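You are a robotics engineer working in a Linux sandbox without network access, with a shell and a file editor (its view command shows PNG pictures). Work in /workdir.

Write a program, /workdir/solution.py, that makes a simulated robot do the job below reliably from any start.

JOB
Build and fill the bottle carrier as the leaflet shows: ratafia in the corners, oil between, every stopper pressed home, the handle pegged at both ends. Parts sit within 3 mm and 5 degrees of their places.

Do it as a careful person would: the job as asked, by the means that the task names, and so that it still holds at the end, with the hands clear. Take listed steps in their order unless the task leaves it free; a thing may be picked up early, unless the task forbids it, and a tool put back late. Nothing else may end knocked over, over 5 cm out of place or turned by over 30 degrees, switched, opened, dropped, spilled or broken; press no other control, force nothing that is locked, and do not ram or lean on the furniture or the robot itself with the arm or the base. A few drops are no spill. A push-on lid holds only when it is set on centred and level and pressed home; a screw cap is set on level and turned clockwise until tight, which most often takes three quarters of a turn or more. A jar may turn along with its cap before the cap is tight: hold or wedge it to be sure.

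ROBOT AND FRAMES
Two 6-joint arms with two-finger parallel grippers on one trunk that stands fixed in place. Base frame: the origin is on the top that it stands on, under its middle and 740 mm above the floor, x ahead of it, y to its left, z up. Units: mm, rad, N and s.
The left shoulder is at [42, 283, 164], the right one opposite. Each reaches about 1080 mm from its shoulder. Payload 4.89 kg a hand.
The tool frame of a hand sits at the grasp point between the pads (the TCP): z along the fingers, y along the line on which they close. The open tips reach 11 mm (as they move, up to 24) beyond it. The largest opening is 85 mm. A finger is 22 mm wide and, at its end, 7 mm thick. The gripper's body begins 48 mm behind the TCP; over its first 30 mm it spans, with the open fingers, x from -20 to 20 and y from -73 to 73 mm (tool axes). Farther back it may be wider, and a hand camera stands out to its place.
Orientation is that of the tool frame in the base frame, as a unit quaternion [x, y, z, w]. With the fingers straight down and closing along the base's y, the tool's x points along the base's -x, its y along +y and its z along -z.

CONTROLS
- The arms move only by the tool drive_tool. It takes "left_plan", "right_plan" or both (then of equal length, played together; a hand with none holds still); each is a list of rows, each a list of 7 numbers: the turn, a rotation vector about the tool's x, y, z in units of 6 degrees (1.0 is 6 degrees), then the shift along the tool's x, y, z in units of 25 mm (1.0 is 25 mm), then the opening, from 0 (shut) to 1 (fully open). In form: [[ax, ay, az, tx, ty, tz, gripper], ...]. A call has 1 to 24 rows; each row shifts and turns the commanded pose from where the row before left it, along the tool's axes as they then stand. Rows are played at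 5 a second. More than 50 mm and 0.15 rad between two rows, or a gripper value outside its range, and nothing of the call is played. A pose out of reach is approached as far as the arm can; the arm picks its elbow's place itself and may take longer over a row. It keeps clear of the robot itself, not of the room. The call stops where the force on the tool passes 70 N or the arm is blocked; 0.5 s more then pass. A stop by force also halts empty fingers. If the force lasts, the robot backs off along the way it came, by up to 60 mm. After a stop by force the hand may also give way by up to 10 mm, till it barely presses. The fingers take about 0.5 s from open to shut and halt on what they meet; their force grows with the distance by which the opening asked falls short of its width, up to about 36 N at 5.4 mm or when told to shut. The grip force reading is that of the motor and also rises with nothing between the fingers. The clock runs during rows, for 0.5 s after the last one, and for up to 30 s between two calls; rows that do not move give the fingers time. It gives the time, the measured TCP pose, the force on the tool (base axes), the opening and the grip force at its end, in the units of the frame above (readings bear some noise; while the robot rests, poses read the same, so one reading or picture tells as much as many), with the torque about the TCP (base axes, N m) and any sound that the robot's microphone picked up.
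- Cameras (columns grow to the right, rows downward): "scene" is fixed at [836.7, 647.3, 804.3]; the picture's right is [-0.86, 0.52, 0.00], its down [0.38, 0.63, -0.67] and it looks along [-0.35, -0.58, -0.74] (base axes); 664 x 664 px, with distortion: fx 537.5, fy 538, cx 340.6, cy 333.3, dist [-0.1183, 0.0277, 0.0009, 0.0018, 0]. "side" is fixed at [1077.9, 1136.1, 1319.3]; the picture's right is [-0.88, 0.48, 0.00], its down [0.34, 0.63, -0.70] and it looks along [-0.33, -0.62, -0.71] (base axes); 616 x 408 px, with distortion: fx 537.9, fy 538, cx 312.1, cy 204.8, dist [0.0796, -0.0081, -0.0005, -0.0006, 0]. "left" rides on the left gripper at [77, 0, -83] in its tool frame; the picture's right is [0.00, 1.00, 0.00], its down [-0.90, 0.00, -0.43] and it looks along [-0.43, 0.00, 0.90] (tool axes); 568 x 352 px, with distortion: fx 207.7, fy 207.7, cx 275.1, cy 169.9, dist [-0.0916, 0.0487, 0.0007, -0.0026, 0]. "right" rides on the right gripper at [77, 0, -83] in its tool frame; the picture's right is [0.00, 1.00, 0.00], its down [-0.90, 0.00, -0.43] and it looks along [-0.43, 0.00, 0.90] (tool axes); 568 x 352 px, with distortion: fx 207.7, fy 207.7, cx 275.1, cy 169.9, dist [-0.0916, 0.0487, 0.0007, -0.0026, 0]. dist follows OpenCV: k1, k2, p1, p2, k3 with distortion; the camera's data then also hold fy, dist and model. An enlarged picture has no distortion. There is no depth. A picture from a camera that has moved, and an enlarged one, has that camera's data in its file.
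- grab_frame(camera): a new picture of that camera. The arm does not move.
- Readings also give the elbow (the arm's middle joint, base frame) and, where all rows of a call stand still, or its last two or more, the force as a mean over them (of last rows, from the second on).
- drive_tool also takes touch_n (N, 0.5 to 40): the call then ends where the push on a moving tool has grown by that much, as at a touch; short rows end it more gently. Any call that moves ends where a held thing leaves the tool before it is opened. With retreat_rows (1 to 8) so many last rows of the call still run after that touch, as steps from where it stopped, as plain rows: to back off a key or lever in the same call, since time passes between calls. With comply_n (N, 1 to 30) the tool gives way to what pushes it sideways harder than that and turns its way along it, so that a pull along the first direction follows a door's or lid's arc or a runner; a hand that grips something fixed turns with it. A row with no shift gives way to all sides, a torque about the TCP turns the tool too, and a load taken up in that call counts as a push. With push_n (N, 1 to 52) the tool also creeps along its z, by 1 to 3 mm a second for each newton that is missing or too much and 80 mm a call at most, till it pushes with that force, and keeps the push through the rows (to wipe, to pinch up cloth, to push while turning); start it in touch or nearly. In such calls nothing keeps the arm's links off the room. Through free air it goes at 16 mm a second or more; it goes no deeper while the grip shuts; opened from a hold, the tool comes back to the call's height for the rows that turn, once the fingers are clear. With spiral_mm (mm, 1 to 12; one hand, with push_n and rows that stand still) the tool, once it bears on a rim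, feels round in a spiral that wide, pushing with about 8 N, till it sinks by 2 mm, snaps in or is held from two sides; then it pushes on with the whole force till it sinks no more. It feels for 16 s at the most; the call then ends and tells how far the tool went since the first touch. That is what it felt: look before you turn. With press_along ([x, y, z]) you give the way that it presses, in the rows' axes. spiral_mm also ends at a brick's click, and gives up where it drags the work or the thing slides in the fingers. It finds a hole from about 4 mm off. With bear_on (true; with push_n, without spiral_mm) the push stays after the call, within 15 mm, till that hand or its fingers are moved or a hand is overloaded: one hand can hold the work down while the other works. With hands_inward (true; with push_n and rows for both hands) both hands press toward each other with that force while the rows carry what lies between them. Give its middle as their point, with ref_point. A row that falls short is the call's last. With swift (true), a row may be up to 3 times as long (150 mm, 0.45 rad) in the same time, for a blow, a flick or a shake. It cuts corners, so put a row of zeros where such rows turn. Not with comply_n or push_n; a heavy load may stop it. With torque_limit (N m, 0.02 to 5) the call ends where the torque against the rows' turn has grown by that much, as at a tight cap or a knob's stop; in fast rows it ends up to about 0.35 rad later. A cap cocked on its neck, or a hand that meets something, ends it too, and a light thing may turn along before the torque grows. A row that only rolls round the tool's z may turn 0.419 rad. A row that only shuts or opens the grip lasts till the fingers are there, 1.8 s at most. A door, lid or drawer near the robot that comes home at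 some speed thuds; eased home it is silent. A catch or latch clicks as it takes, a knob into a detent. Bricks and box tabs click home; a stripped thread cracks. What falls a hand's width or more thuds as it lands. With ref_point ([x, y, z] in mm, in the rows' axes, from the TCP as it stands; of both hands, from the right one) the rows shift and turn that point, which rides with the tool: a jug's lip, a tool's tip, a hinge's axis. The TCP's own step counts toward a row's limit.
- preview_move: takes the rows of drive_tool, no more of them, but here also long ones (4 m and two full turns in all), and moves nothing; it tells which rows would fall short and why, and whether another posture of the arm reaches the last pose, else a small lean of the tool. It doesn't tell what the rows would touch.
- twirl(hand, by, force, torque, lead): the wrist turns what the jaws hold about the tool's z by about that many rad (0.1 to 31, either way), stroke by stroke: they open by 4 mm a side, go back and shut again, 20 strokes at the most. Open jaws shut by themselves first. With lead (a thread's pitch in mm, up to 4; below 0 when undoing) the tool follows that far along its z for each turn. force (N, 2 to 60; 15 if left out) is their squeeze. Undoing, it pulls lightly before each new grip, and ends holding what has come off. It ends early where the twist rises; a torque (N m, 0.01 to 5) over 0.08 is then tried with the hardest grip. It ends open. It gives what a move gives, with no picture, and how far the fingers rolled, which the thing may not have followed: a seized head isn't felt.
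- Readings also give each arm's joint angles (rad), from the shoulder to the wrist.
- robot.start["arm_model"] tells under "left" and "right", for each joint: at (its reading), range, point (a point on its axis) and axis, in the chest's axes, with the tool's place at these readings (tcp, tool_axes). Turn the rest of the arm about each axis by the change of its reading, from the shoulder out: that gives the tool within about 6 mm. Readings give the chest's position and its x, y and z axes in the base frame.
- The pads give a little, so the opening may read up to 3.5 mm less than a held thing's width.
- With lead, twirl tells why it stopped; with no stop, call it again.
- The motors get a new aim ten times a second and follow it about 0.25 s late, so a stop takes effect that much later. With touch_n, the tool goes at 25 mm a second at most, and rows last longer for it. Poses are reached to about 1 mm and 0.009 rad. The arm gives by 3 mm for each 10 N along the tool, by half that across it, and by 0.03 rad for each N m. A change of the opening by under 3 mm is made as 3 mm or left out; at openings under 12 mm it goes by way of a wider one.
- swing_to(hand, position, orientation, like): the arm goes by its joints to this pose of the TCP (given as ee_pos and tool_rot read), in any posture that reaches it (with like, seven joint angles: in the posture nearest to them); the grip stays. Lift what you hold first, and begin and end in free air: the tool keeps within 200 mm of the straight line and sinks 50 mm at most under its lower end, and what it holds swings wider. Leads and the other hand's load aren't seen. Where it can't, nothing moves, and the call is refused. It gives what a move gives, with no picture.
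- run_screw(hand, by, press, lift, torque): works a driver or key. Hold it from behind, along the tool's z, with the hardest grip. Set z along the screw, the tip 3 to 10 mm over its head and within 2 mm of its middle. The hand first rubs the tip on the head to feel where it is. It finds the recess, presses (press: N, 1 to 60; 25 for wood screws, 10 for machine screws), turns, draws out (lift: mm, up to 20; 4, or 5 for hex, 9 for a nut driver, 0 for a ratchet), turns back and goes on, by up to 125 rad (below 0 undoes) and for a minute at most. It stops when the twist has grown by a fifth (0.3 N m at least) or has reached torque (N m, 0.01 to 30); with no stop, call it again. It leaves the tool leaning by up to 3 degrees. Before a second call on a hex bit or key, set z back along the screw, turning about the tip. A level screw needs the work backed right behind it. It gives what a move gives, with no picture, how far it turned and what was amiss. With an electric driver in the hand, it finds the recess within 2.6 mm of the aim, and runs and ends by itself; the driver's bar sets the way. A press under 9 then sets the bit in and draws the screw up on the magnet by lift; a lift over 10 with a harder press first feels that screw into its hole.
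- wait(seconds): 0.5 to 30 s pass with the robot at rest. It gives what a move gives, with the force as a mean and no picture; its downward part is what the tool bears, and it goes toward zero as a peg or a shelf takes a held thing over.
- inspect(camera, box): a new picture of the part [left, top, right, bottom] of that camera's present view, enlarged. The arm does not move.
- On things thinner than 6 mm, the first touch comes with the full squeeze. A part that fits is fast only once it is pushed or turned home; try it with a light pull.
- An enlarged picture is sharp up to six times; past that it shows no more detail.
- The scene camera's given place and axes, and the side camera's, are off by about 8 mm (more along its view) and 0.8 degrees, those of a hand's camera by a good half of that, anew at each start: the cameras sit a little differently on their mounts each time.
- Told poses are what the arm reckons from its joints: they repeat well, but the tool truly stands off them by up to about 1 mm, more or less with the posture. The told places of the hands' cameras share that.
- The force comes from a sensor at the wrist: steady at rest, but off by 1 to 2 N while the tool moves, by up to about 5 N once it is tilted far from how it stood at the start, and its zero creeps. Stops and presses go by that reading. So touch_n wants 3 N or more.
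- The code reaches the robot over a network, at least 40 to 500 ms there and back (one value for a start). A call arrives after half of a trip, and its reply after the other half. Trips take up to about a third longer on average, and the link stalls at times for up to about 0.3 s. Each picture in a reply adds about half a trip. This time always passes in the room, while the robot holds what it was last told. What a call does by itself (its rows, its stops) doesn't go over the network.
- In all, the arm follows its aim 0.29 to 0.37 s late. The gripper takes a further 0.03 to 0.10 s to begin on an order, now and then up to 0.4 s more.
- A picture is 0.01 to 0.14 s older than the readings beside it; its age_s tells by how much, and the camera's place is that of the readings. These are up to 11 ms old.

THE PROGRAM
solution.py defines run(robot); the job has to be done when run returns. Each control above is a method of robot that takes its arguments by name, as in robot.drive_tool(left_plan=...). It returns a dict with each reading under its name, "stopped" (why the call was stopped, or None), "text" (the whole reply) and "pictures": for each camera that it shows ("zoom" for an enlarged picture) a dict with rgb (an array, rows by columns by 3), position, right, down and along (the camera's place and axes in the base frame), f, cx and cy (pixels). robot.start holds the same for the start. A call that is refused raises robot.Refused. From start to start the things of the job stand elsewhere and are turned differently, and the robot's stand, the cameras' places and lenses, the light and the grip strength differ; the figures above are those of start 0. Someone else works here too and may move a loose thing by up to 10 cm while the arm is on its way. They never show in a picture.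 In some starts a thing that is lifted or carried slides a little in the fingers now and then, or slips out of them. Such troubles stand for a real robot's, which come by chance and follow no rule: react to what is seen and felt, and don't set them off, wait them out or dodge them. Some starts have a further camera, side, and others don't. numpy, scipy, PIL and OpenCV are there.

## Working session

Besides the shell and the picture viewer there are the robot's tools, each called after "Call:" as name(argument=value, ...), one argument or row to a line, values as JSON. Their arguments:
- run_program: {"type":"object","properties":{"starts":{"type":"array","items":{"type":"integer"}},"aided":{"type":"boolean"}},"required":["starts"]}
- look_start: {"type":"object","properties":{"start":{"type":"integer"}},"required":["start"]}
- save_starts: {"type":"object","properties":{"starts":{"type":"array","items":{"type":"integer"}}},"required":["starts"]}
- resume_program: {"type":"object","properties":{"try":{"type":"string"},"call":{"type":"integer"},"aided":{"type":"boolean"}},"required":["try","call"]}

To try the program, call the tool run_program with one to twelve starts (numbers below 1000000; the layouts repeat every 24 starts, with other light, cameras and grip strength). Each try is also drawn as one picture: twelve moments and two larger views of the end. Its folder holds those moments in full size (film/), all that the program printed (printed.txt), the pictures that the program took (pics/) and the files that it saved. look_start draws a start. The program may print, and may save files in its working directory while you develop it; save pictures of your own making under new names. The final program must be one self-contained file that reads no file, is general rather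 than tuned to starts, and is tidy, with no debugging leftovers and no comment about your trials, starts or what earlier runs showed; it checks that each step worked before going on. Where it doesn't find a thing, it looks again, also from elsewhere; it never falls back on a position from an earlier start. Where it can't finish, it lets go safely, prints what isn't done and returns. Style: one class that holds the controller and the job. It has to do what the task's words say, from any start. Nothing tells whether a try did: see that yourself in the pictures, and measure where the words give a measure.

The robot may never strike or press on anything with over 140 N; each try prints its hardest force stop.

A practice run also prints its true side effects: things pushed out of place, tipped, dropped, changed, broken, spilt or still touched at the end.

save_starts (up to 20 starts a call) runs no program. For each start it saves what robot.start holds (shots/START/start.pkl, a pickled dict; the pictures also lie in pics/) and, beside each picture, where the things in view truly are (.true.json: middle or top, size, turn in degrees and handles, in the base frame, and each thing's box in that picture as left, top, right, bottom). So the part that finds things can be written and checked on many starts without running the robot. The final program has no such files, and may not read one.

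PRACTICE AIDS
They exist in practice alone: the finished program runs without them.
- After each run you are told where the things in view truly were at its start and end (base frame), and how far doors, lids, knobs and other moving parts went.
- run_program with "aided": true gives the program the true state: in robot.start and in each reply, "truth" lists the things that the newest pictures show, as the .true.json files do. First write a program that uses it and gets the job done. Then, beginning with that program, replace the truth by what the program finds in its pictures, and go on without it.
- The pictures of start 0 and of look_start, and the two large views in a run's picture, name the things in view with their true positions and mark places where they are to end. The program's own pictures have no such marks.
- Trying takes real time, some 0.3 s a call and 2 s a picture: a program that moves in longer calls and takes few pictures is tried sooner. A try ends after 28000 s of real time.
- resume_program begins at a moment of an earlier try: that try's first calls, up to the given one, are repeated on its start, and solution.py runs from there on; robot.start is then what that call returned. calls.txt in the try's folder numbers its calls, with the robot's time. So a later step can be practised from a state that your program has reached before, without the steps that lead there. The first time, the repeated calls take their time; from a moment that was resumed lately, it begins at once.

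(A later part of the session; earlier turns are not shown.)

```bash
cd /workdir; cat dev/p6_job.py
```

```text
    # ------------------------------------------------------------ finding the things

    def scan(self, spots_and_headings, pad_views=None):
        """Wide pictures from high above the table, by each empty hand in turn on its own side."""
        views = []
        for hand, side in zip(HANDS, SIDES):
            if self.load[hand]:
                continue
            self.make_way(hand)
            for x, y, heading in spots_and_headings:
                if self.go(hand, hand_pose([x, side * y, HIGH], side * heading * DEG), OPEN):
                    views.append(self.snap(hand, WIDE_BOX))
                    if pad_views is not None and y > 200:
                        pad_views.append(self.snap(hand, PADS_BOX))
            self.park(hand)
        return views

    def calibrate_cameras(self, views, pad_views):
        """Finds how each camera really sits on its hand."""
        own = lambda some, hand: [view for view in some if view.hand == hand]
        for view in pad_views:
            view.blockers = []
        for hand in HANDS:
            for view in own(pad_views, hand):
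                view.pose = CAMERA
            self.mount[hand] = inv(fit(PADS, np.eye(4), own(pad_views, hand), [13, 13, 13, 0, 0, 0]).pose) @ CAMERA
        for view in views + pad_views:
            view.pose = view.tool @ self.mount[view.hand]
        for carrier, _ in spots("carrier", views, TABLE, table_top(views), POST, 2):
            mounts = {hand: calibrate(self.mount[hand], own(pad_views, hand), own(views, hand), carrier) for hand in HANDS}
            if all(mount is not None for mount in mounts.values()):
                self.mount = mounts
                return True
        return False

    def take_stock(self, views, least):
        """Renews the list of things from wide pictures, given the least merit of a find; returns whether all are there."""
        self.table = table_top(views) if self.table is None else self.table
        bases = [b for arm in self.arms.values() for b in placed(flat(*arm.points[0][:2]), [drum(85, 0, 100)])]
        for kind, merit in (("leaflet", 0.15), ("carrier", 0.2)):
            for pose in find(kind, views, TABLE, self.table, POST + bases, 1, merit):
                if not self.all_of(kind):
                    self.things.append(Bag(kind=kind, pose=pose, where="fixed"))
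                for thing in self.all_of(kind, "fixed"):
                    change = yaw_of(pose) - yaw_of(thing.pose)
                    self.place(thing, pose @ turn(Z * (wrap(change, SIGNS[kind].period) - change)))
            for view in views:
                view.blockers += self.blocks_of("leaflet")
        if not self.all_of("leaflet") or not self.all_of("carrier"):
            return False
        self.carrier = self.all_of("carrier")[0]
        self.walls = walls(self.table[..., 0].max(), abs(yaw_of(self.all_of("leaflet")[0].pose)) < np.pi / 2)
        old = [t for t in self.things if t.where == "table"]
        self.things = [t for t in self.things if t.where != "table"]
        for kind in LOOSE:
            known = self.obstacles(skip=self.all_of(HOLDERS.get(kind))) + bases
            poses = find(kind, views, TABLE, self.table, known, self.missing(kind), least) if self.missing(kind) else []
            self.enlist(kind, poses, [t for t in old if t.kind == kind and not askew(t.pose)], views)
        return not any(map(self.missing, LOOSE))

    def missing(self, kind):
        return sum(seat.kind == kind for seat in self.seats) - len(self.all_of(kind))

    def enlist(self, kind, poses, old, views):
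        """Lists the parts found upright at the poses, and old ones that may be hidden.

        Where one of the kind has fallen, only those are believed that still stand in their old places.
        """
        if kind in self.upset:
            self.things += [t for t in old if any(apart(t.pose, pose) < 4 for pose in poses)]
            return
        for pose in poses:
            self.things.append(Bag(kind=kind, pose=pose, where="table", oil=kind == "bottle" and holds_oil(views, pose)))
            if kind in HOLDERS and all(apart(pose, holder.pose) > 10 for holder in self.all_of(HOLDERS[kind])):
                self.things.append(Bag(kind=HOLDERS[kind], pose=flat(*pose[:2, 3], yaw_of(pose)), where="fixed"))
        unseen = [t for t in old if all(apart(t.pose, pose) > 15 for pose in poses)]
        self.things += unseen[:self.missing(kind)]

    def look_round(self, points, border):
        """Close pictures of the points, with a border, from all the sides that a free hand gets to."""
        middle, views = points.mean(axis=0), []
        for hand in sorted(HANDS, key=lambda h: np.linalg.norm(self.arms[h].points[0] - middle)):
            if len(views) < 3 and not self.load[hand]:
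                self.make_way(hand)
                gauge = self.present_gauge(hand)
                for heading in np.arange(-150, 180, 60) * DEG:
                    poses = (self.facing(hand, middle, 340, heading, lean * DEG) for lean in (24, 12, 0))
                    if any(self.room(gauge, [pose]) > 15 and self.go(hand, pose, OPEN) for pose in poses):
                        views.append(self.look(hand, points, border))
                self.park(hand)
        return views

    def hunt(self, kind, views):
        """Looks closely at whatever has the colour of a missing part, which may lie anyhow."""
        known = lambda: self.obstacles(skip=self.all_of(HOLDERS.get(kind)))
        for cloud in clouds(kind, views, self.table, known())[:self.missing(kind) + 3]:
            if self.missing(kind) and np.median(distance_to(known(), cloud)) > 3:
                close = self.look_round(cloud, 25 + np.ptp(SHAPES[kind].skin, axis=0).max() / 2)
                result = trace(kind, close, self.table, known(), cloud) if len(close) > 1 else None
                if result and result.share > 0.68 and result.merit > 0.3:
                    self.things.append(Bag(kind=kind, pose=result.pose, where="table", oil=kind == "bottle" and holds_oil(close, result.pose)))
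                    self.upset |= HOLDERS.keys() & {kind}
        if self.missing(kind):
            self.upset.discard(kind)

    def survey(self):
        """Looks the whole table over, and again from other places if something is missing."""
        first = self.carrier is None
        pad_views = [] if first else None
        views = self.scan([(430, 265, h) for h in (120, 0, -120)] + [(440, 130, h) for h in (-179, -60, 60)], pad_views)
        calibrated = not first or self.calibrate_cameras(views, pad_views)
        if calibrated and not self.upset and self.take_stock(views, 0.2):
            return
        x = 330 if self.carrier is None else np.clip(self.carrier.pose[0, 3] + 70, 270, 540)
        views += self.scan([(x, 110, h) for h in (90, -30, -150)] + [(x, 260, h) for h in (-170, -50, 70)])
        if calibrated or self.calibrate_cameras(views, pad_views):
            self.take_stock(views, 0.11 if first else 0.2)
        if self.carrier is None:
            raise Trouble("the carrier or the leaflet was not found")
        for kind in LOOSE:
            if self.missing(kind):
                self.hunt(kind, views)

    def place(self, thing, pose):
        """Notes a thing's new pose; what sits in the carrier goes with it."""
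        for inside in self.things if thing is self.carrier else ():
            if inside.where == "carrier":
                inside.pose = pose @ inv(thing.pose) @ inside.pose
        thing.pose = pose

    def in_the_way(self, thing):
        """The blocks that may hide a thing."""
        held = [b for hand in HANDS if self.load[hand] and self.load[hand] is not thing
                for b in placed(self.tool(hand) @ self.load[hand].grip, SHAPES[self.load[hand].kind].blocks)]
        return self.obstacles(skip=[thing]) + held

    def measure(self, hand, thing):
        """Fits a thing to a close picture; it must be about where it was expected, and lie the same way up."""
        part, span, lying = SHAPES[thing.kind], HANDLING[thing.kind].loose, UPRIGHT
        view = self.look(hand, apply(thing.pose, part.skin), 12)
        if askew(thing.pose):
            span, lying = np.array([6, 6, 0, 0, 0, 5 * DEG]), shift(*-apply(thing.pose, part.skin.mean(axis=0))) @ thing.pose
        for play in (0, 1.5):
            result = fit(reframed(part, lying), thing.pose @ inv(lying), [view], span + np.eye(6)[2] * play,
                         blockers=self.in_the_way(thing))
            if result.share > {"bottle": 0.35, "carrier": 0.45}.get(thing.kind, 0.55) and result.count >= 20:
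                pose = result.pose @ lying
                return self.place(thing, shift(z=(thing.pose - pose)[2, 3]) @ pose)
        self.lose(thing)
        raise Trouble(f"the {thing.kind} is not where it should be")

    def measure_grip(self, hand, views):
        """Fits the held part to pictures; that it has slid in the fingers is believed only on good evidence."""
        thing, tool = self.load[hand], self.tool(hand)
        across = thing.grip[1, :3] * np.copysign(1, thing.grip[1, 1])
        square = turn(unit(np.cross(Y, across)) * np.arccos(min(across[1], 1)))
        part, span = reframed(SHAPES[thing.kind], inv(square)), HANDLING[thing.kind].held
        pinch = apply(inv(thing.grip @ square), [0, 0, tip_reach(self.width(hand)) - 10])
        best = None
        for wider in (0.3, 1, 2.5):
            if wider <= 1 or best.share < 0.55:
                result = fit(part, tool @ thing.grip @ square, views, span * [wider, 1, wider, 1, wider, 1], pinch,
                             self.obstacles(), 2500 * max(wider, 1) ** 2)
                best = result if best is None or result.share > best.share + 0.08 else best
        if best.share < 0.45 or best.count < 20:
            raise Trouble(f"the {thing.kind} was not seen in the fingers")
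        thing.grip = inv(tool) @ best.pose @ inv(square)

    # ------------------------------------------------------------ taking

    def planning_gauge(self, hand, width, skip, carried=NOTHING, wanted=()):
        """A gauge for work that is done with the other hand parked."""
        return self.gauge(hand, width, self.obstacles(skip), carried, self.rival(hand, self.home(self.other(hand))), wanted)

    def ease_of(self, gauge, pose, way):
        """How good a pose is, with the straight way from it: ample room first, then a natural posture."""
        if pose[2, 2] > -np.cos(62 * DEG) or gauge.lowest(pose) < 0:
            return -np.inf
        poses = [shift(*way * t) @ pose for t in (0, 0.25, 0.6, 1)]
        room = self.room(gauge, poses, 1.0)
        if room <= 1.0 or any(unlike(at, bar) < 45 for at in poses for bar in self.barred[gauge.hand]):
            return -np.inf
        base, wrist = abs(self.posture(gauge.hand, pose)[[0, -1]])
        return 10 * min(room, 14) ** 0.5 - 1.5 * wrist - 8 * base - 40 * max(wrist - 2.75, 0) - 14 * tilt_of(pose)

    def holds(self, things, hands, grasps=None, pose=None):
        """The ways to take one of the things, where it is or at the pose; the easiest first."""
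        found = []
        for thing, hand in ((thing, hand) for thing in things for hand in hands):
            place, ways = thing.pose if pose is None else pose, grasps or HANDLING[thing.kind].grasps
            gauges = {opening: self.planning_gauge(hand, opening, [thing], wanted=placed(place, SHAPES[thing.kind].blocks))
                      for opening in {grasp.opening for grasp in ways}}
            for grasp in ways:
                gauge, at = gauges[grasp.opening], place @ grasp.pose
                way = way_out(place, at) * LIFT
                found.append(Bag(ease=self.ease_of(gauge, at, way) - grasp.flaw, hand=hand, thing=thing, grasp=grasp,
                                 grip=inv(grasp.pose), gauge=gauge, lifted=shift(*way) @ at))
        return sorted((hold for hold in found if hold.ease > -np.inf), key=lambda hold: -hold.ease)

    def can_fetch(self, hold):
        return self.route(hold.gauge, self.home(hold.hand), hold.lifted) is not None

    def can_bring(self, hold, *stops):
        """Whether the hand has a way along the stops with the thing in it."""
        gauge = self.planning_gauge(hold.hand, hold.grasp.thick, [hold.thing], apply(hold.grip, SHAPES[hold.thing.kind].skin))
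        return all(self.route(gauge, a, b) for a, b in zip((hold.lifted,) + stops, stops) if not np.allclose(a, b))

    def best_target(self, hold, seat):
        """The ease of the best way round in which a held part is brought into its seat, and that place."""
        way, pose = HANDLING[seat.kind], self.carrier.pose @ seat.pose
        skip = [hold.thing, self.bottle_under(seat) if seat.kind == "cork" else None]
        gauge = self.planning_gauge(hold.hand, hold.grasp.thick + 8, skip)
        options = [(self.ease_of(gauge, pose @ spin @ inv(hold.grip), pose[:3, :3] @ way.entry), spin) for spin in way.turns]
        for ease, spin in sorted(options, key=lambda option: -option[0])[:3]:
            stops = [pose @ shift(*off) @ spin @ inv(hold.grip) for off in (way.lookout, way.entry)]
            if ease > -np.inf and self.can_bring(hold, *stops):
                return ease, seat.pose @ spin
        return -np.inf, None

    def bottle_under(self, seat):
        return next(s.part for s in self.seats if s.kind == "bottle" and apart(s.pose, seat.pose) < 1)

    def suiting(self, seat):
        return [thing for thing in self.all_of(seat.kind, "table") if thing.oil == seat.oil]

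    def choose(self, seat, things, pose=None):
        """The hold on one of the things that serves a seat best, or None."""
        def serves(hold):
            hold.ease += self.best_target(hold, seat)[0]
            return hold.ease > -np.inf and self.can_fetch(hold)

        holds = filter(serves, self.holds(things, HANDS, pose=pose))
        return max(islice(holds, 3), key=lambda hold: hold.ease, default=None)

    def pick(self, hold):
        """Looks at a thing once more, takes it and lifts it clear."""
        hand, thing, grasp = hold.hand, hold.thing, hold.grasp
        self.make_way(hand)
        if self.jaws[hand] != grasp.opening:
            self.set_jaws(hand, grasp.opening)
        higher = [shift(z=(HANDLING[thing.kind].hover - LIFT) * share) @ hold.lifted for share in (1, 0.5)]
        if not any(self.room(hold.gauge, [hold.lifted, pose]) > 4 and self.go(hand, pose) for pose in higher):
            self.travel(hand, hold.lifted)
        self.measure(hand, thing)
        self.grab(hand, thing, grasp)
        self.move(hand, shift(*way_out(thing.pose, self.aim[hand]) * LIFT) @ self.aim[hand], pace=12)

    def grab(self, hand, thing, grasp):
        """Lowers the open fingers round a thing and shuts them."""
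        goal = thing.pose @ grasp.pose
        way = way_out(thing.pose, goal) * 32
        self.move(hand, shift(*way) @ goal)
        self.settle(hand, shift(*way) @ goal, 0.8)
        if self.feel(hand, -way, 6, 5):
< truncated lines 255-401 >
....tool(hand), hand_blocks(self.width(hand)) + CAMERA_BODY)
        options = []
        for heading in np.arange(-180, 180, 15) * DEG:
            for lean, distance in ((30, 340), (15, 340), (0, 340), (30, 450), (12, 450), (-5, 450)):
                pose = self.facing(free, points.mean(axis=0), distance, heading, lean * DEG)
                if self.room(gauge, [pose]) > 15:
                    seen = 1 - hidden((pose @ self.mount[free])[:3, 3], points, blocks).mean()
                    square = min(abs(np.cos(heading) * normal[0] + np.sin(heading) * normal[1]), 0.8)
                    effort = abs(self.posture(free, pose) - self.angles(free)).sum()
                    options.append((3 * seen + 2 * square + lean * DEG - distance / 500 - 0.06 * effort, pose))
        return any(self.go(free, pose, OPEN) for _, pose in sorted(options, key=lambda option: -option[0])[:6])

    def uncover(self, hand, points, blocks, most, stride):
        """Shifts a hand along its heading if the blocks that ride on it hide more than that share of the points."""
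        ahead = turn(Z * heading_of(self.aim[hand]))[:3, 0]
        poses = [shift(*ahead * step * stride) @ self.aim[hand] for step in (0, -1, -2, 1, -3, 2, 3)]
        covered = [hidden(self.mount[hand][:3, 3], apply(inv(pose), points), blocks).mean() for pose in poses]
        for k in np.argsort(np.maximum(covered, most - 0.15), kind="stable") if covered[0] > most else ():
            if k == 0 or self.go(hand, poses[k]):
                return

    def measure_carrier(self, hand):
        """Measures the carrier past the part in the hand."""
        thing, edges = self.load[hand], SHAPES["carrier"].edges
        blocks = hand_blocks(self.width(hand)) + placed(thing.grip, SHAPES[thing.kind].blocks)
        self.uncover(hand, apply(self.carrier.pose, edges[edges[:, 2] > RIM - 1, :3]), blocks, 0.7, 30)
        self.measure(hand, self.carrier)

    def sight(self, hand, watched):
        """Measures the carrier and the part that hangs over it, with the free hand's camera too if it watches."""
        self.measure_carrier(hand)
        shape, held = SHAPES["carrier"], apply(self.tool(hand), self.carried(hand))
        views = [self.look(hand, held, 12)]
        if watched:
            view = self.look(self.other(hand), np.vstack([apply(self.carrier.pose, shape.skin), held[held[:, 2] < 150]]), 8)
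            span = [3, 3, 2, 0.2 * DEG, 0.2 * DEG, 0.5 * DEG]
            seen = fit(shape, self.carrier.pose, [view], span, (0, 0, RIM), self.in_the_way(self.carrier))
            if seen.share > 0.4 and seen.count > 60:
                view.pose = self.carrier.pose @ inv(seen.pose) @ view.pose
                views.append(view)
        self.measure_grip(hand, views)

    def over(self, hand, target, way):
        """The tool's pose that holds the part that way (base axes) off its place in the carrier."""
        return shift(*way) @ self.carrier.pose @ target @ inv(self.load[hand].grip)

    def short_of(self, hand, target, back=Z):
        """How far the held part still is from its place."""
        return back @ (self.tool(hand) @ self.load[hand].grip - self.carrier.pose @ target)[:3, 3]

    def slide_in(self, hand, target, back, depth, slack, offsets, tip=(0, 0, 0), spirals=0):
        """Moves the held part against the direction back until it bears on its seat; returns whether it does.

        Where it catches, it feels round in up to so many spirals; then it draws back and tries the next offset.
        """
        across = unit(np.cross(back, (self.carrier.pose @ target)[:3, 1]))
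        short = lambda: self.short_of(hand, target, back)
        for first, second in offsets:
            goal = self.over(hand, target, back * (depth + 3) + across * first + np.cross(back, across) * second)
            self.move(hand, goal, pace=8)
            self.settle(hand, goal, 0.4, apply(self.load[hand].grip, tip), back)
            touched = self.feel(hand, -back * 8, 4, 1.5) and short() > depth - 3
            touched = touched or self.feel(hand, -back * (short() + 6), 6, min(4, depth / 8))
            for _ in range(spirals):
                if short() >= slack:
                    self.spiral(hand, -back)
            if touched and -3.5 < short() < slack:
                return True
            self.move(hand, shift(*back * (depth + 7 - short())) @ self.aim[hand], pace=10)
            if not touched:
                break
        return False

    def approach(self, hand, seat, target):
        """Brings the held part to where it starts into its seat, after a look at the carrier from above the bottles."""
        way = HANDLING[seat.kind]
        off = lambda vector: self.over(hand, target, (self.carrier.pose @ seat.pose)[:3, :3] @ vector)
        self.travel(hand, off(way.lookout))
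        if not np.allclose(way.lookout, way.entry):
            self.measure_carrier(hand)
            self.travel(hand, off(way.entry), touch_n=7)

    def put_board(self, hand, seat, target):
        """Slides a divider or the handle down into its grooves."""
        board, depth = self.load[hand], RIM - seat.pose[2, 3]
        self.approach(hand, seat, target)
        ends = SHAPES[seat.kind].skin[SHAPES[seat.kind].skin[:, 2] < 40]
        place = self.carrier.pose @ target
        watched = self.watch(hand, apply(shift(z=depth + 10) @ place, ends), place[:3, 1], [self.over(hand, target, 0 * Z)])
        self.sight(hand, watched)
        for offset in OFFSETS[0]:
            self.move(hand, self.over(hand, target, Z * (depth + 7)))
            self.sight(hand, watched)
            if self.slide_in(hand, target, Z, depth, 5, [offset], spirals=2):
                self.let_go(hand, "carrier", board.grasp.thick + 12, Z * 70)
                return self.confirm(hand, board, target)
        raise Trouble(f"the {seat.kind} does not go in")

    def confirm(self, hand, thing, target):
        """Looks whether a part that was let go sits in its place."""
        part, thing.pose = SHAPES[thing.kind], self.carrier.pose @ target
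        view = self.look(hand, apply(thing.pose, part.skin), 12)
        result = fit(part, thing.pose, [view], [2, 2, 2, 2 * DEG, 0, 2 * DEG], blockers=self.in_the_way(thing))
        if result.share < 0.3:
            self.things = [t for t in self.things if t is not thing]
            thing.where = "table"
            raise Trouble(f"the {thing.kind} did not stay in its place")

    def put_bottle(self, hand, seat, target):
        """Lowers a bottle into its cell. Glass can mislead the camera, so the grip as it was taken gets a try too."""
        bottle, taken = self.load[hand], self.load[hand].grip
        self.approach(hand, seat, target)
        self.sight(hand, False)
        for grip in (bottle.grip, taken):
            bottle.grip = grip
            self.move(hand, self.over(hand, target, Z * (BOTTLE_HEIGHT + 8)))
            self.glide(hand, line(self.aim[hand], self.over(hand, target, Z * (RIM + 6)), 5), touch_n=6)
            if self.slide_in(hand, target, Z, RIM - FLOOR, 12, 2 * OFFSETS[1, 1:]):
                self.let_go(hand, "carrier", 38, Z * 70)
                return self.centre_bottle(hand, bottle, target)
        self.put_back()
        raise Trouble("the bottle does not go in")

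    def find_mouth(self, bottle, view):
        mouth = fit(MOUTH, flat(*bottle.pose[:2, 3], 0, FLOOR), [view], [5, 5, 0, 0, 0, 0], blockers=self.in_the_way(bottle))
        if mouth.share < 0.5 or mouth.count < 30:
            raise Trouble("the bottle's mouth was not seen")
        bottle.pose = mouth.pose

    def centre_bottle(self, hand, bottle, target):
        """Looks where a bottle has come to stand, and shifts it if that is not the middle of its cell."""
        for _ in range(2):
            self.measure(hand, self.carrier)
            self.find_mouth(bottle, self.look(hand, apply(bottle.pose, MOUTH.edges[:, :3]), 14))
            place = self.carrier.pose @ target
            if apart(bottle.pose, place) < 1.5:
                return
            bottle.pose = shift(*(bottle.pose - place)[:3, 3]) @ place
            self.grab(hand, bottle, bottle.grasp)
            self.settle(hand, self.over(hand, target, Z * 3), 0.4)
            self.feel(hand, -Z * 9, 4, 1.5)
            self.let_go(hand, "carrier", 38, Z * 70)

    def put_cork(self, hand, seat, target):
        """Sets a cork into its bottle's mouth."""
        bottle, cork = self.bottle_under(seat), self.load[hand]
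        on_bottle = lambda: inv(self.carrier.pose) @ flat(*bottle.pose[:2, 3], yaw_of(self.carrier.pose @ target), seat.pose[2, 3])
        for offsets in OFFSETS:
            self.approach(hand, seat, on_bottle())
            self.uncover(hand, apply(bottle.pose, MOUTH.edges[:, :3]), placed(cork.grip, SHAPES["cork"].blocks), 0.25, 10)
            view = self.look(hand, np.vstack([apply(self.tool(hand), self.carried(hand)), bottle.pose[:3, 3] + Z * 95]), 14)
            self.measure_grip(hand, [view])
            self.find_mouth(bottle, view)
            if self.slide_in(hand, on_bottle(), Z, SHANK, 5, 1.5 * offsets):
                return self.let_go(hand, "carrier", 36, Z * 24)
        raise Trouble("the cork does not go in")

    def press_cork(self, seat):
        """Presses a cork home with shut fingers and feels how high it stands then."""
        cork, top = seat.part, seat.pose[2, 3] + CORK_HEIGHT
        hand, above = self.reach_over([*cork.pose[:2, 3], top + tip_reach(0) + 14])
        proud = lambda: self.tool(hand)[2, 3] - tip_reach(0) - top
        for force in (34, 40):
            if not self.feel(hand, -Z * 20, 4, 1.5) or not -2.5 < proud() < 9:
                raise Trouble("the cork is not where it was left")
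            self.feel(hand, -Z * 22, force, 2)
            seat.pressed = abs(proud()) < (2.5 if self.read.get("heard") or force == 40 else 0.4)
            self.move(hand, shift(z=30 if seat.pressed else 0) @ above, pace=12)
            if seat.pressed:
                cork.pose = flat(*cork.pose[:2, 3], 0, seat.pose[2, 3])
                return
        raise Trouble("a cork does not go home")

    def reach_over(self, point):
        """Brings the nearest hand that can get there to a point, fingers shut and down; returns the hand and its pose."""
        for hand in sorted(HANDS, key=lambda h: np.linalg.norm(self.tool(h)[:3, 3] - point)):
            self.make_way(hand)
            if self.jaws[hand]:
                self.set_jaws(hand, 0)
            for spin in (0, 60, -60, 120, -120, 180):
                pose = hand_pose(point, heading_of(self.aim[hand]) + spin * DEG)
                lowered = self.arm_room(hand, self.posture(hand, shift(z=-30) @ pose), pack(self.obstacles()), self.rival(hand))
                if lowered > 0 and self.go(hand, pose):
                    return hand, pose
        raise Trouble("no hand can get over the cork")

    def put_peg(self, hand, seat, target):
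        """Pushes a peg through its socket and the handle's leg until its head meets the socket."""
        outward = lambda: -(self.carrier.pose @ target)[:3, 0]
        for offsets in OFFSETS:
            self.approach(hand, seat, target)
            place = self.carrier.pose @ target
            view = self.look(hand, np.vstack([apply(self.tool(hand), self.carried(hand)), apply(place, X * 9)]), 10)
            self.measure_grip(hand, [view])
            hole = fit(HOLE, place, [view], [0, 3, 2.5, 0, 0, 0], blockers=self.in_the_way(self.carrier)[-2:])
            aimed = inv(self.carrier.pose) @ hole.pose if hole.share > 0.4 else target
            if self.slide_in(hand, aimed, outward(), PIN_TIP - 9, 1.5, 1.5 * offsets, X * PIN_TIP):
                return self.let_go(hand, "carrier", 30, outward() * 25 + Z * 10)
        raise Trouble("the peg does not go in")

    # ------------------------------------------------------------ the job

    def take_for(self, seat):
        """Gets a part for a seat into a hand; returns the hand and the way round in which the part is to go in."""
        for _ in range(6):
            for hand, thing in self.load.items():
                if thing and thing.kind == seat.kind:
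                    hold = Bag(hand=hand, thing=thing, grasp=thing.grasp, grip=thing.grip, lifted=self.aim[hand])
                    target = self.best_target(hold, seat)[1]
                    if target is not None:
                        return hand, target
            self.put_back()
            if seat.kind == "bottle":
                self.free_pegs()
            hold = self.choose(seat, self.suiting(seat))
            self.pick(hold) if hold else self.bring_to_hand(seat)
        raise Trouble(f"there is no way to bring the {seat.kind} to its place")

    def fill(self, seat):
        """Puts a part into a seat."""
        hand, target = self.take_for(seat)
        thing = self.load[hand]
        put = {"bottle": self.put_bottle, "cork": self.put_cork, "peg": self.put_peg}.get(seat.kind, self.put_board)
        try:
            put(hand, seat, target)
        finally:
            seat.part = thing if thing.where == "carrier" else None

    def lift_hands(self):
        """Takes both hands straight up, clear of the things on the table."""
        for hand in HANDS:
            self.attempt(lambda: self.rise(hand, 200 - self.present_gauge(hand).lowest(self.aim[hand])))

    def build(self):
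        """Does what is still to do, in the leaflet's order."""
        if not self.all_of("bottle", "carrier"):
            self.make_room()
        for seat in self.seats:
            if seat.part is None:
                self.fill(seat)
            if seat.kind == "cork" and not seat.pressed:
                self.press_cork(seat)

    def undone(self):
        return [f"{seat.kind} not {'pressed home' if seat.part else 'in place'}" for seat in self.seats
                if seat.part is None or (seat.kind == "cork" and not seat.pressed)]

    @staticmethod
    def attempt(*steps):
        """Runs steps until one meets trouble; returns whether none did."""
        try:
            for step in steps:
                step()
            return True
        except Trouble as trouble:
            print("Trouble:", trouble)
            return False

    def work(self):
        """Builds, and after any trouble looks at everything anew, for as long as that gets it further."""
        setbacks = []
        while not self.attempt(self.lift_hands, self.survey, self.build):
            setbacks.append(len(self.undone()))
            if setbacks.count(setbacks[-1]) == TRIES:
                break
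            if setbacks.count(setbacks[-1]) > 1:
                self.attempt(self.lift_hands, self.put_back)
        self.attempt(self.lift_hands, self.put_back)
        self.attempt(self.lift_hands, *(lambda hand=hand: self.park(hand) for hand in HANDS))
        print("Not done: " + "; ".join(self.undone()) if self.undone() else "The carrier is built and filled.")


def run(robot):
    CarrierJob(robot).work()
```

```bash
cd /workdir; sed -n 250,405p dev/p6_job.py
```

```text
        goal = thing.pose @ grasp.pose
        way = way_out(thing.pose, goal) * 32
        self.move(hand, shift(*way) @ goal)
        self.settle(hand, shift(*way) @ goal, 0.8)
        if self.feel(hand, -way, 6, 5):
            raise Trouble(f"the fingers met something on the way to the {thing.kind}")
        self.settle(hand, goal, 0.8)
        grip = inv(self.tool(hand)) @ thing.pose
        self.set_jaws(hand, 0)
        if not -4.2 < self.width(hand) - grasp.thick < 2.5:
            self.set_jaws(hand, grasp.opening)
            raise Trouble(f"the fingers did not close on the {thing.kind}")
        thing.grasp, thing.grip = grasp, shift(y=-(grip @ grasp.pose)[1, 3]) @ grip
        thing.where, self.load[hand] = "hand", thing

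    def let_go(self, hand, where, width, back):
        """Opens the fingers and draws them back."""
        thing, self.load[hand] = self.load[hand], None
        thing.where = where
        self.place(thing, self.tool(hand) @ thing.grip)
        self.set_jaws(hand, width)
        self.move(hand, shift(*back) @ self.aim[hand], pace=15)

    # ------------------------------------------------------------ making room

    def free_places(self, thing, yaws, margin, rests=(UPRIGHT,)):
        """Poses on the bare table, the nearest to the thing's own first."""
        blocks, points = self.obstacles([thing]), SHAPES[thing.kind].skin
        points = points[::len(points) // 400 + 1]
        arm = np.linalg.norm(points[:, :2], axis=1).max()
        steps = [(x, y, yaw, rest) for x in range(-260, 261, 20) for y in range(-260, 261, 20) for yaw in yaws for rest in rests]
        for x, y, yaw, rest in sorted(steps, key=lambda step: np.hypot(*step[:2]) + arm * abs(step[2])):
            pose = flat(thing.pose[0, 3] + x, thing.pose[1, 3] + y, yaw_of(thing.pose) + yaw, -apply(rest, points)[:, 2].min()) @ rest
            if within(self.table, pose[:2, 3]) > arm + 10 and np.linalg.norm(pose[:2, 3]) > 170:
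                near = [b for b in blocks if apart(b[0], pose) < arm + margin + np.linalg.norm(b[1])]
                if distance_to(near + POST, apply(pose, points)).min() > margin:
                    yield pose

    def set_down(self, hand, pose):
        """Puts what the hand holds on the table, or back into its holder."""
        thing = self.load[hand]
        goal = shift(z=LIFT) @ pose @ inv(thing.grip)
        self.travel(hand, goal)
        self.settle(hand, goal)
        if not self.feel(hand, -Z * (LIFT + 15), 4, 3):
            raise Trouble(f"the {thing.kind} did not come down on anything")
        if thing.kind in HOLDERS and not askew(pose) and pose[2, 3] > 3 and (goal - self.tool(hand))[2, 3] < LIFT - 5:
            self.spiral(hand, -Z)
        self.let_go(hand, "fixed" if thing is self.carrier else "table", thing.grasp.opening, Z * LIFT)
        self.place(thing, shift(*(thing.pose - pose)[:2, 3]) @ pose)
        self.rise(hand, HANDLING[thing.kind].hover - LIFT)
        self.measure(hand, thing)

    def put_back(self):
        """Empties the hands: each part goes back to where it was taken from."""
        for hand in HANDS:
            if self.load[hand]:
                self.set_down(hand, self.load[hand].pose)

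    def relocate(self, thing, grasps, places, suits):
        """Moves a thing to the first place that suits and that a hand can take it to; returns whether there was one."""
        self.put_back()
        holds = list(islice(filter(self.can_fetch, self.holds([thing], HANDS, grasps)), 8))
        for pose in places if holds else ():
            able = (hold for hold in holds if self.ease_of(hold.gauge, pose @ hold.grasp.pose, Z * LIFT) > -np.inf)
            first = next(able, None)
            for hold in [first, *able] if first and suits(pose) else ():
                if self.can_bring(hold, shift(z=LIFT) @ pose @ hold.grasp.pose):
                    self.pick(hold)
                    self.set_down(hold.hand, pose)
                    return True
        return False

    def imagine(self, test, carrier, filled):
        """What a test gives with the carrier at that pose, so many seats filled, and of the loose parts only the pegs left."""
        present = self.things
        self.things = [t for t in present if t is not self.carrier and (t.where == "fixed" or t.kind == "peg")]
        self.things.append(Bag(kind="carrier", pose=carrier, where="fixed"))
        self.things += [Bag(kind=s.kind, pose=carrier @ s.pose, where="carrier") for s in self.seats[:filled]]
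        result, self.things = test(), present
        return result

    def can_take(self, peg):
        return any(hold.ease > 8 and self.can_fetch(hold) for hold in self.holds([peg], HANDS, SHIFTING["peg"].grasps))

    def make_room(self):
        """Moves the empty carrier if the hands could not get at its two ends once it is full, or at a peg beside it."""
        way = HANDLING["peg"]
        grip = inv(way.grasps[0].pose)
        tall, low = POST + self.walls + self.blocks_of("leaflet"), self.blocks_of("rack", "tray", "stand") + POST
        gauges = [(self.gauge(hand, 30, tall, rival=self.rival(hand, self.home(self.other(hand)))),
                   self.gauge(hand, 30, low, apply(grip, SHAPES["peg"].skin))) for hand in HANDS]

        def open_end(place, margin):
            poses = [place @ shift(*off) @ inv(grip) for off in (0 * X, way.entry, (way.entry + way.lookout) / 2, way.lookout)]
            return any(self.room(wide, poses, margin) > margin and self.room(near, poses[:2]) > 3
                       and abs(self.posture(wide.hand, poses[0])[-1]) < 2.9 for wide, near in gauges)

        def will_do(carrier, margin):
            return (all(open_end(carrier @ seat.pose, margin) for seat in self.seats[-2:])
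                    and self.imagine(lambda: all(map(self.can_take, pegs)), carrier, 0))

        for pegs in (self.all_of("peg"), []):
            if will_do(self.carrier.pose, 5):
                return
            for margin in (14, 7):
                places = self.free_places(self.carrier, np.arange(-90, 91, 10) * DEG, margin - 1)
                if self.relocate(self.carrier, None, places, lambda pose: will_do(pose, margin)):
                    return
        raise Trouble("there is no room to work at the carrier's ends")

    def lay_ready(self, thing, seat):
        """Moves a part to where a hand can take it for its seat; returns whether that could be done."""
        def handy(pose):
            return any(hold.ease > 12 for hold in self.holds([thing], HANDS, pose=pose)) and self.choose(seat, [thing], pose)

        def handy_at_the_end(pose):
            return self.imagine(lambda: handy(pose), self.carrier.pose, -2)

        way = SHIFTING[thing.kind]
        places = islice(self.free_places(thing, np.arange(-180, 180, 30) * DEG, 25, way.rests), 2500 * len(way.rests))
        self.upset |= HOLDERS.keys() & {thing.kind}
        return self.relocate(thing, way.grasps, places, handy_at_the_end if thing.kind == "peg" else handy)

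    def free_pegs(self):
        """Moves the pegs that no hand could get at once the carrier is full."""
        for peg, seat in zip(self.all_of("peg", "table"), self.seats[-2:]):
            if not self.imagine(lambda: self.can_take(peg), self.carrier.pose, -2):
                self.lay_ready(peg, seat)

    def bring_to_hand(self, seat):
        """Moves a part that no hand can take as it lies, or a bottle that stands in its way."""
        if any(self.lay_ready(thing, seat) for thing in self.suiting(seat)):
            return
        for thing in self.suiting(seat):
            for bottle in sorted(self.all_of("bottle", "table"), key=lambda b: apart(b.pose, thing.pose)):
                places, far = self.free_places(bottle, [0], 40), lambda pose: apart(pose, thing.pose) > 170
                if 0 < apart(bottle.pose, thing.pose) < 150 and self.relocate(bottle, None, places, far):
                    return
        raise Trouble(f"no {seat.kind} was found within reach")

    # ------------------------------------------------------------ putting

    def watch(self, hand, points, normal, later):
        """Takes the free hand to where its camera sees the points best, facing along the normal.

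        It stays clear of the working hand's later poses. Returns whether there was such a place.
        """
        free = self.other(hand)
        rival = [np.concatenate(column) for column in zip(*(self.rival(free, pose) for pose in [self.aim[hand]] + later))]
        gauge = self.gauge(free, OPEN, self.obstacles(), rival=rival)
        blocks = self.obstacles(skip=[self.carrier]) + placed(self.tool(hand), hand_blocks(self.width(hand)) + CAMERA_BODY)
        options = []
        for heading in np.arange(-180, 180, 15) * DEG:
            for lean, distance in ((30, 340), (15, 340), (0, 340), (30, 450), (12, 450), (-5, 450)):
                pose = self.facing(free, points.mean(axis=0), distance, heading, lean * DEG)
```

```bash
cd /workdir; cat dev/p5_core.py
```

```text
# ---------------------------------------------------------------- the controller and the job

OPEN = 85.0
HIGH = 430.0
AMPLE = 22.0
LIFT = 35.0
WIDE_BOX, PADS_BOX = (85, 0, 465, 235), (145, 150, 405, 311)
TRIES = 4
NOTHING = np.zeros((0, 3))
# Where a part's tip tries to enter, in rounds with a new look before each.
OFFSETS = np.array([[(0, 0), (0, 0), (0.5, 0), (-0.5, 0), (0, 0.5)], [(0, 0), (0, -0.5), (0.9, 0.4), (-0.9, -0.4), (-0.4, 0.9)],
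                    [(0.4, -0.9), (1.4, 0), (-1.4, 0), (0, 1.3), (0, -1.3)]])
LOOSE = ("handle", "long divider", "short divider", "cork", "bottle", "peg")
HOLDERS = {"long divider": "rack", "short divider": "rack", "cork": "tray", "handle": "stand"}


class Trouble(Exception):
    """A step did not work out."""


class CarrierJob:
    def __init__(self, robot):
        self.robot = robot
        self.read = robot.start
        chest = shift(*robot.start["chest position"])
        chest[:3, :3] = np.array(robot.start["chest axes"], float).T
        self.arms = {hand: self.arm_from(robot.start["arm_model"][hand], chest) for hand in HANDS}
        self.aim = {hand: self.tool(hand) for hand in HANDS}
        self.jaws = {hand: OPEN for hand in HANDS}
        self.load = {hand: None for hand in HANDS}
        self.mount = {hand: CAMERA.copy() for hand in HANDS}
        self.lens = {hand: robot.start["pictures"][hand] for hand in HANDS}
        self.told_mount = {hand: [inv(self.tool(hand)) @ camera_pose(self.lens[hand])] for hand in HANDS}
        self.barred = {hand: [] for hand in HANDS}
        self.skins = {}
        self.things = []
        self.upset = set()
        self.walls = walls(np.inf, True) + walls(np.inf, False)[1:]
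        self.table = None
        self.carrier = None
        self.seats = seats()

    # ------------------------------------------------------------ readings

    @staticmethod
    def arm_from(model, chest):
        tool = shift(*model["tcp"])
        tool[:3, :3] = Rotation.from_matrix(np.array(model["tool_axes"], float).T).as_matrix()
        spheres = arm_spheres(model)
        return Bag(at=np.array(model["at"], float), range=np.array(model["range"], float), tool=chest @ tool,
                   points=apply(chest, model["point"]), axes=unit(np.array(model["axis"], float) @ chest[:3, :3].T),
                   links=spheres[:, 0].astype(int), middles=apply(chest, spheres[:, 1:4]), radii=spheres[:, 4])

    def tool(self, hand):
        pose = shift(*self.read[hand + "_ee_pos"])
        pose[:3, :3] = Rotation.from_quat(self.read[hand + "_tool_rot"]).as_matrix()
        return pose

    def angles(self, hand):
        return np.array(self.read[hand + "_joint angles"], float)

    def force(self, hand):
        return np.array(self.read[hand + "_force"], float)

    def width(self, hand):
        return max(self.read[hand + "_width"], 0.0)

    @staticmethod
    def other(hand):
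        return HANDS[hand == HANDS[0]]

    def all_of(self, kind, where=None):
        return [t for t in self.things if t.kind == kind and where in (None, t.where)]

    def lose(self, thing):
        """Strikes a loose part off the list; one that stood in a holder may now lie anyhow."""
        self.things = [t for t in self.things if t is not thing or t.where != "table"]
        self.upset |= HOLDERS.keys() & {thing.kind}

    # ------------------------------------------------------------ keeping clear

    def blocks_of(self, *kinds):
        return [b for t in self.things if t.kind in kinds for b in placed(t.pose, SHAPES[t.kind].blocks)]

    def obstacles(self, skip=()):
        things = [t for t in self.things if t.where != "hand" and not any(t is s for s in skip)]
        return POST + self.walls + [b for t in things for b in placed(t.pose, SHAPES[t.kind].blocks)]

    def spheres(self, hand, angles):
        """The middles and radii of the spheres round an arm, the hand's last."""
        arm = self.arms[hand]
        poses = link_poses(arm, angles)
        links = poses[arm.links]
        middles = (links[:, :3, :3] @ arm.middles[..., None])[..., 0] + links[:, :3, 3]
        middles = np.vstack([middles, apply(poses[-1] @ arm.tool, HAND_SPHERES[:, :3])])
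        return middles, np.r_[arm.radii, HAND_SPHERES[:, 3]]

    def hand_skin(self, width):
        if round(width) not in self.skins:
            self.skins[round(width)] = skin(hand_blocks(round(width)) + CAMERA_BODY, 11)
        return self.skins[round(width)]

    def arm_room(self, hand, angles, packed, rival, held=NOTHING):
        """How near an arm's links come to the packed blocks, to its own hand and the held points, and to the other arm."""
        if angles is None:
            return -np.inf
        middles, radii = self.spheres(hand, angles)
        links, last = slice(0, -len(HAND_SPHERES)), slice(-len(HAND_SPHERES) - 6, None)
        upper = np.flatnonzero(self.arms[hand].links <= 1)
        room = (distances(packed, middles[links]) - radii[links]).min()
        own = np.vstack([middles[last], held]), np.r_[radii[last], np.zeros(len(held))]
        room = min(room, gap((middles[upper], radii[upper]), own))
        return room if rival is None else min(room, gap((middles, radii), rival) - 12)

    def gauge(self, hand, width, blocks, carried=NOTHING, rival=None, wanted=()):
        """A function that tells how much room, up to AMPLE, the arm, the hand and its load have at a pose.

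        The wanted blocks are in the way of the arm's links alone.
        """
        packed, all_packed, points = pack(blocks), pack([*blocks, *wanted]), np.vstack([self.hand_skin(width), carried])
        cells, cell_of = np.unique(np.round(points / 30) * 30, axis=0, return_inverse=True)
        lowest = lambda pose: apply(pose, points)[:, 2].min()

        def room(pose, angles):
            least = min(AMPLE, self.arm_room(hand, angles, all_packed, rival, apply(pose, carried)), lowest(pose) + 6)
            close = distances(packed, apply(pose, cells)) < least + 26
            if close.any():
                near = [column[close.any(axis=1)] for column in packed]
                least = min(least, distances(near, apply(pose, points[close.any(axis=0)[cell_of.ravel()]])).min())
            return least

        return Bag(hand=hand, room=room, lowest=lowest, laden=len(carried) > 0)

    def present_gauge(self, hand):
        return self.gauge(hand, self.jaws[hand], self.obstacles(), self.carried(hand), self.rival(hand))

    def posture(self, hand, pose):
        """The joint angles for a pose, whichever way the wrist has to turn to get there."""
        arm = self.arms[hand]
        seed = arm.at.copy()
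        seed[-1] += wrap(heading_of(pose) - heading_of(arm.tool)) * np.sign(arm.axes[-1, 2])
        return follow(arm, seed, pose, unwind=True)

    def postures(self, hand, angles, poses):
        """The joint angles at poses that follow closely on one another; None from where they are out of reach."""
        for pose in poses:
            angles = None if angles is None else follow(self.arms[hand], angles, pose)
            yield angles

    def room(self, gauge, poses, enough=0.0):
        """The least room along the poses; the search ends once it is not enough."""
        least = AMPLE
        for pose, angles in zip(poses, self.postures(gauge.hand, self.posture(gauge.hand, poses[0]), poses)):
            least = min(least, gauge.room(pose, angles))
            if least <= enough:
                break
        return least

    def carried(self, hand):
        thing = self.load[hand]
        return NOTHING if thing is None else apply(thing.grip, SHAPES[thing.kind].skin)

    def rival(self, hand, pose=None):
        """The spheres round the other arm as it stands, or as it would with its tool at a pose."""
        other = self.other(hand)
        return self.spheres(other, self.angles(other) if pose is None else self.posture(other, pose))

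    def home(self, hand):
        base = self.arms[hand].points[0]
        return hand_pose([base[0] + 350, base[1] * 0.61, HIGH + 80])

    def corners(self, gauge, start, goal):
        """Poses that a way may pass: above its ends, farther out, toward the other arm, and at home."""
        base, home = self.arms[gauge.hand].points[0], self.home(gauge.hand)
        poses = [start, goal] + [home] * (not gauge.laden)
        for end in (start, goal):
            out = unit((end[:3, 3] - base) * [1, 1, 0])
            rises = [45] + [z - gauge.lowest(end) for z in (155, 210, 290) if z > gauge.lowest(end) + 10]
            asides = (0 * X, out * 110, out * 220, out * -90, Y * -120 * np.sign(base[1]))
            poses += [shift(*aside + Z * rise) @ end for rise in rises for aside in asides]
            poses.append(shift(*(home - end)[:3, 3]) @ end)
        return [Bag(pose=pose, low=gauge.lowest(pose), heading=heading_of(pose), rows=None) for pose in poses]

    def stretch(self, gauge, a, b, ends):
        """The rows from one corner to the next and by how much they lack good room; None if they are not clear."""
        if not hasattr(b, "angles"):
            b.angles = self.posture(gauge.hand, b.pose)
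            b.room = gauge.room(b.pose, b.angles)
        allowed = lambda pose, slope: min(end.room - 2 + np.linalg.norm((pose - end.pose)[:3, 3]) * slope for end in ends)
        if b.room < min(4, allowed(b.pose, 0.025)):
            return None
        spin = (b.angles[-1] - a.angles[-1]) * np.sign(self.arms[gauge.hand].axes[-1, 2])
        laps = round((spin - wrap(b.heading - a.heading)) / (2 * np.pi))
        pace = 20 if min(a.low, b.low) < 190 and apart(a.pose, b.pose) > 20 else 30 if gauge.laden else 48
        rows, lack = line(a.pose, b.pose, pace, 0.11 if gauge.laden else 0.14, laps, ease=True), 0.0
        for pose, angles in zip(rows, self.postures(gauge.hand, a.angles, rows)):
            room = gauge.room(pose, angles)
            barred = any(unlike(pose, bar) < min(40, unlike(a.pose, bar)) for bar in self.barred[gauge.hand])
            if barred or room < min(4, allowed(pose, 0.025)):
                return None
            lack = max(lack, min(15, allowed(pose, 0.08)) - room)
        return rows, lack

    def route(self, gauge, start, goal):
        """The rows' poses on a clear way, or None. Short ways that pass above the bottles are preferred."""
        corners = self.corners(gauge, start, goal)
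        first, last = ends = corners[:2]
        for end in ends:
            end.angles = self.posture(gauge.hand, end.pose)
            end.room = gauge.room(end.pose, end.angles)
        if last.room < 0 or first.angles is None:
            return None
        length = lambda a, b: np.linalg.norm((a.pose - b.pose)[:3, 3]) + 40 * (a is not b)
        risk = lambda a, b: apart(a.pose, b.pose) * np.interp(min(a.low, b.low), (140, 154, 209), (3, 0.5, 0))
        queue = [(0.0, 0, 0, 0.0, [])]
        while queue:
            guess, here, before, cost, rows = heapq.heappop(queue)
            corner = corners[here]
            if corner.rows is None and rows is None:
                found = self.stretch(gauge, corners[before], corner, ends)
                if found:
                    toll = 25 * found[1]
                    heapq.heappush(queue, (guess + toll, here, before, cost + toll, corners[before].rows + found[0]))
            elif corner.rows is None:
                corner.rows = rows
                if corner is last:
                    return rows
                for k, then in enumerate(corners):
                    total = cost + length(corner, then) + risk(corner, then)
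                    heapq.heappush(queue, (total + 1.2 * length(then, last), k, here, total, None))
        return None

    # ------------------------------------------------------------ moving

    def drive(self, hand, poses, width=None, **options):
        """Plays the poses as rows; returns why the robot stopped, or None."""
        if len(self.clear_part(hand, poses)) < len(poses):
            raise Trouble(f"the {hand} arm has no room for its move")
        self.jaws[hand] = self.jaws[hand] if width is None else width
        for first in range(0, len(poses), 24):
            chain = [self.aim[hand]] + poses[first:first + 24]
            steps = [step_of(inv(a) @ b) for a, b in zip(chain, chain[1:])]
            rows = [np.r_[s[3:] / (6 * DEG), s[:3] / 25, self.jaws[hand] / OPEN].tolist() for s in steps]
            self.read = self.call("drive_tool", **{hand + "_plan": rows}, **options)
            stopped = self.read["stopped"]
            self.aim[hand] = self.tool(hand) if stopped else chain[-1]
            if stopped and "row's line" in stopped:
                way = unit(chain[-1][:3, 3] - chain[0][:3, 3])
                self.aim[hand] = shift(*way * (way @ (self.tool(hand) - chain[0])[:3, 3])) @ chain[0]
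            self.check_loads()
            short = "out of reach" in self.read["text"] and np.linalg.norm((self.tool(hand) - self.aim[hand])[:3, 3]) > 2.5
            if short or (stopped and "blocked" in stopped):
                self.aim[hand] = self.tool(hand)
                self.barred[hand].append(self.aim[hand])
                raise Trouble(f"the {hand} arm could not go on")
            if stopped:
                return stopped
        return None

    def call(self, control, **arguments):
        try:
            return getattr(self.robot, control)(**arguments)
        except self.robot.Refused as refusal:
            raise Trouble(f"{control} was refused: {refusal}") from None

    def check_loads(self):
        """Notices a part that has left the fingers."""
        for hand, thing in self.load.items():
            if thing and self.width(hand) < thing.grasp.thick / 2:
                thing.where, self.load[hand] = "fixed" if thing is self.carrier else "table", None
                self.lose(thing)
                raise Trouble(f"the {thing.kind} slipped out of the fingers")

    def move(self, hand, goal, width=None, pace=25.0):
        """A straight move that ends at rest in free air."""
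        self.glide(hand, line(self.aim[hand], goal, pace, 0.11, ease=True), width)

    def glide(self, hand, poses, width=None, **options):
        stopped = self.drive(hand, poses + poses[-1:], width, **options)
        error, astray = step_of(inv(self.aim[hand]) @ self.tool(hand)), unlike(self.aim[hand], self.tool(hand))
        self.aim[hand] = self.aim[hand] @ nudge(error * (1.0 if astray > 2.5 else 0.3))
        if stopped or astray > 15:
            raise Trouble(f"the {hand} hand did not get where it was sent: {stopped}")

    def clear_part(self, hand, poses):
        """The first of the poses, for as long as the arm's links stay clear."""
        packed, rival, angles = pack(self.obstacles()), self.rival(hand), self.angles(hand)
        limit = min(self.arm_room(hand, angles, packed, rival), 0) - 2
        clear = [self.arm_room(hand, at, packed, rival) > limit for at in self.postures(hand, angles, poses)]
        return poses[:(clear + [False]).index(False)]

    def rise(self, hand, height):
        """Lifts a hand straight up by that much, or as far as its arm has room."""
        poses = self.clear_part(hand, line(self.aim[hand], shift(z=height) @ self.aim[hand], 15, ease=True))
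        if height > 0 and poses:
            self.glide(hand, poses)

    def go(self, hand, goal, width=None, **options):
        """Takes the hand to the goal round everything known, if there is a way; returns whether there was."""
        poses = self.route(self.present_gauge(hand), self.aim[hand], goal)
        if poses:
            self.glide(hand, poses, width, **options)
        return bool(poses)

    def travel(self, hand, goal, **options):
        if not self.go(hand, goal, **options):
            self.make_way(hand)
            if not self.go(hand, goal, **options):
                raise Trouble(f"no clear way for the {hand} hand")

    def park(self, hand):
        """Takes a hand up and aside, keeping what it holds upright; returns whether it is there."""
        goal = self.home(hand)
        if self.load[hand]:
            goal = shift(*(goal - self.aim[hand])[:3, 3]) @ self.aim[hand]
        return np.linalg.norm((goal - self.aim[hand])[:3, 3]) < 10 or self.go(hand, goal)

    def make_way(self, hand):
        """Parks the other hand; this one goes first if it has to."""
        if not self.park(self.other(hand)):
            self.park(hand)
            self.park(self.other(hand))

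    def set_jaws(self, hand, width):
        self.drive(hand, [self.aim[hand]] * 3, width)

    def settle(self, hand, goal, tolerance=0.6, tip=(0, 0, 0), back=Z):
        """Corrects the aim until a point of the tool really stands as it would at the goal.

        The joints stick on small steps, so each correction comes in anew from a little way back.
        """
        for _ in range(4):
            miss = apply(goal, tip) - apply(self.tool(hand), tip)
            twist = step_of(inv(self.tool(hand)) @ goal)[3:]
            twist *= abs(twist) > np.array([0.45, 0.45, 0.22]) * DEG
            if np.linalg.norm(miss - 0.7 * back * (back @ miss)) < tolerance and not twist.any():
                return
            gain = 1.0 if np.linalg.norm(miss) > 1.5 else 0.7
            aim = shift(*miss * gain) @ self.aim[hand] @ shift(*tip) @ turn(twist * 0.8) @ shift(*-np.array(tip))
            if self.drive(hand, line(self.aim[hand], shift(*back * 5) @ aim, 10, 0.05) + [shift(*back * 2) @ aim, aim, aim]):
                raise Trouble(f"the {hand} hand was stopped while it was aiming")

    def feel(self, hand, way, force, pace=4.0):
        """Moves by the way (base axes) until the push has grown by the force; returns whether it did."""
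        poses = self.clear_part(hand, line(self.aim[hand], shift(*way) @ self.aim[hand], pace))
        return self.drive(hand, poses, touch_n=force) is not None

    def spiral(self, hand, way):
        """Pushes lightly along the way and feels round until the held part sinks in."""
        along = self.aim[hand][:3, :3].T @ way
        self.drive(hand, [self.aim[hand]] * 3, push_n=8, spiral_mm=3, press_along=along.tolist())
        self.aim[hand] = self.tool(hand)

    # ------------------------------------------------------------ looking

    def camera(self, hand):
        return self.tool(hand) @ self.mount[hand]

    def snap(self, hand, box):
        """An enlarged picture of a part of the hand camera's view."""
        picture = self.call("inspect", camera=hand, box=[int(round(v)) for v in box])["pictures"]["zoom"]
        told = camera_pose(picture)
        self.told_mount[hand].append(inv(self.tool(hand)) @ told)
        usual = CAMERA @ nudge(np.median([step_of(inv(CAMERA) @ m) for m in self.told_mount[hand]], axis=0))
        tool = told @ inv(usual)
        blockers = placed(tool, hand_blocks(self.width(hand) - 2.4 * bool(self.load[hand])))
        blockers += placed(self.tool(self.other(hand)), hand_blocks(self.width(self.other(hand))) + CAMERA_BODY)
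        for side in HANDS:
            upper = np.flatnonzero(self.arms[side].links <= 1)[::2]
            middles, radii = self.spheres(side, self.angles(side))
            blockers += [(shift(*middles[k]), np.full(3, 0.85 * radii[k]), False) for k in upper]
        view = make_view(picture, tool @ self.mount[hand], blockers)
        view.hand, view.tool = hand, tool
        return view

    def look(self, hand, points, border=8.0):
        """A picture that just holds the points, with a border (mm) round them."""
        lens = self.lens[hand]
        local = apply(inv(self.camera(hand)), points)
        local[:, 2] = np.maximum(local[:, 2], 20)
        rays = np.vstack([local + [x, y, 0] for x in (-border, border) for y in (-border, border)])
        rays = np.clip(rays[:, :2] / rays[:, 2:], -1.6, 1.6)
        k1, k2 = lens.get("dist", np.zeros(2))[:2]
        square = (rays ** 2).sum(axis=1, keepdims=True)
        pixels = rays * (1 + k1 * square + k2 * square ** 2) * lens["f"] + [lens["cx"], lens["cy"]]
        size = np.array(lens["rgb"].shape[1::-1], float)
        low, high = np.clip(pixels.min(axis=0), 0, size), np.clip(pixels.max(axis=0), 0, size)
        half = size / 2 * np.clip(((high - low) / size).max(), 1 / 5, 1)
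        middle = np.clip((low + high) / 2, half, size - half)
        return self.snap(hand, np.r_[middle - half, middle + half])

    def facing(self, hand, point, distance, heading, lean, above=0.15):
        """The tool's pose from which the camera sees the point at that distance, just above its middle."""
        pose = hand_pose([0, 0, 0], heading, lean)
        camera = pose @ self.mount[hand]
        return shift(*(point - camera[:3, :3] @ unit(Z - Y * above) * distance - camera[:3, 3])) @ pose
```

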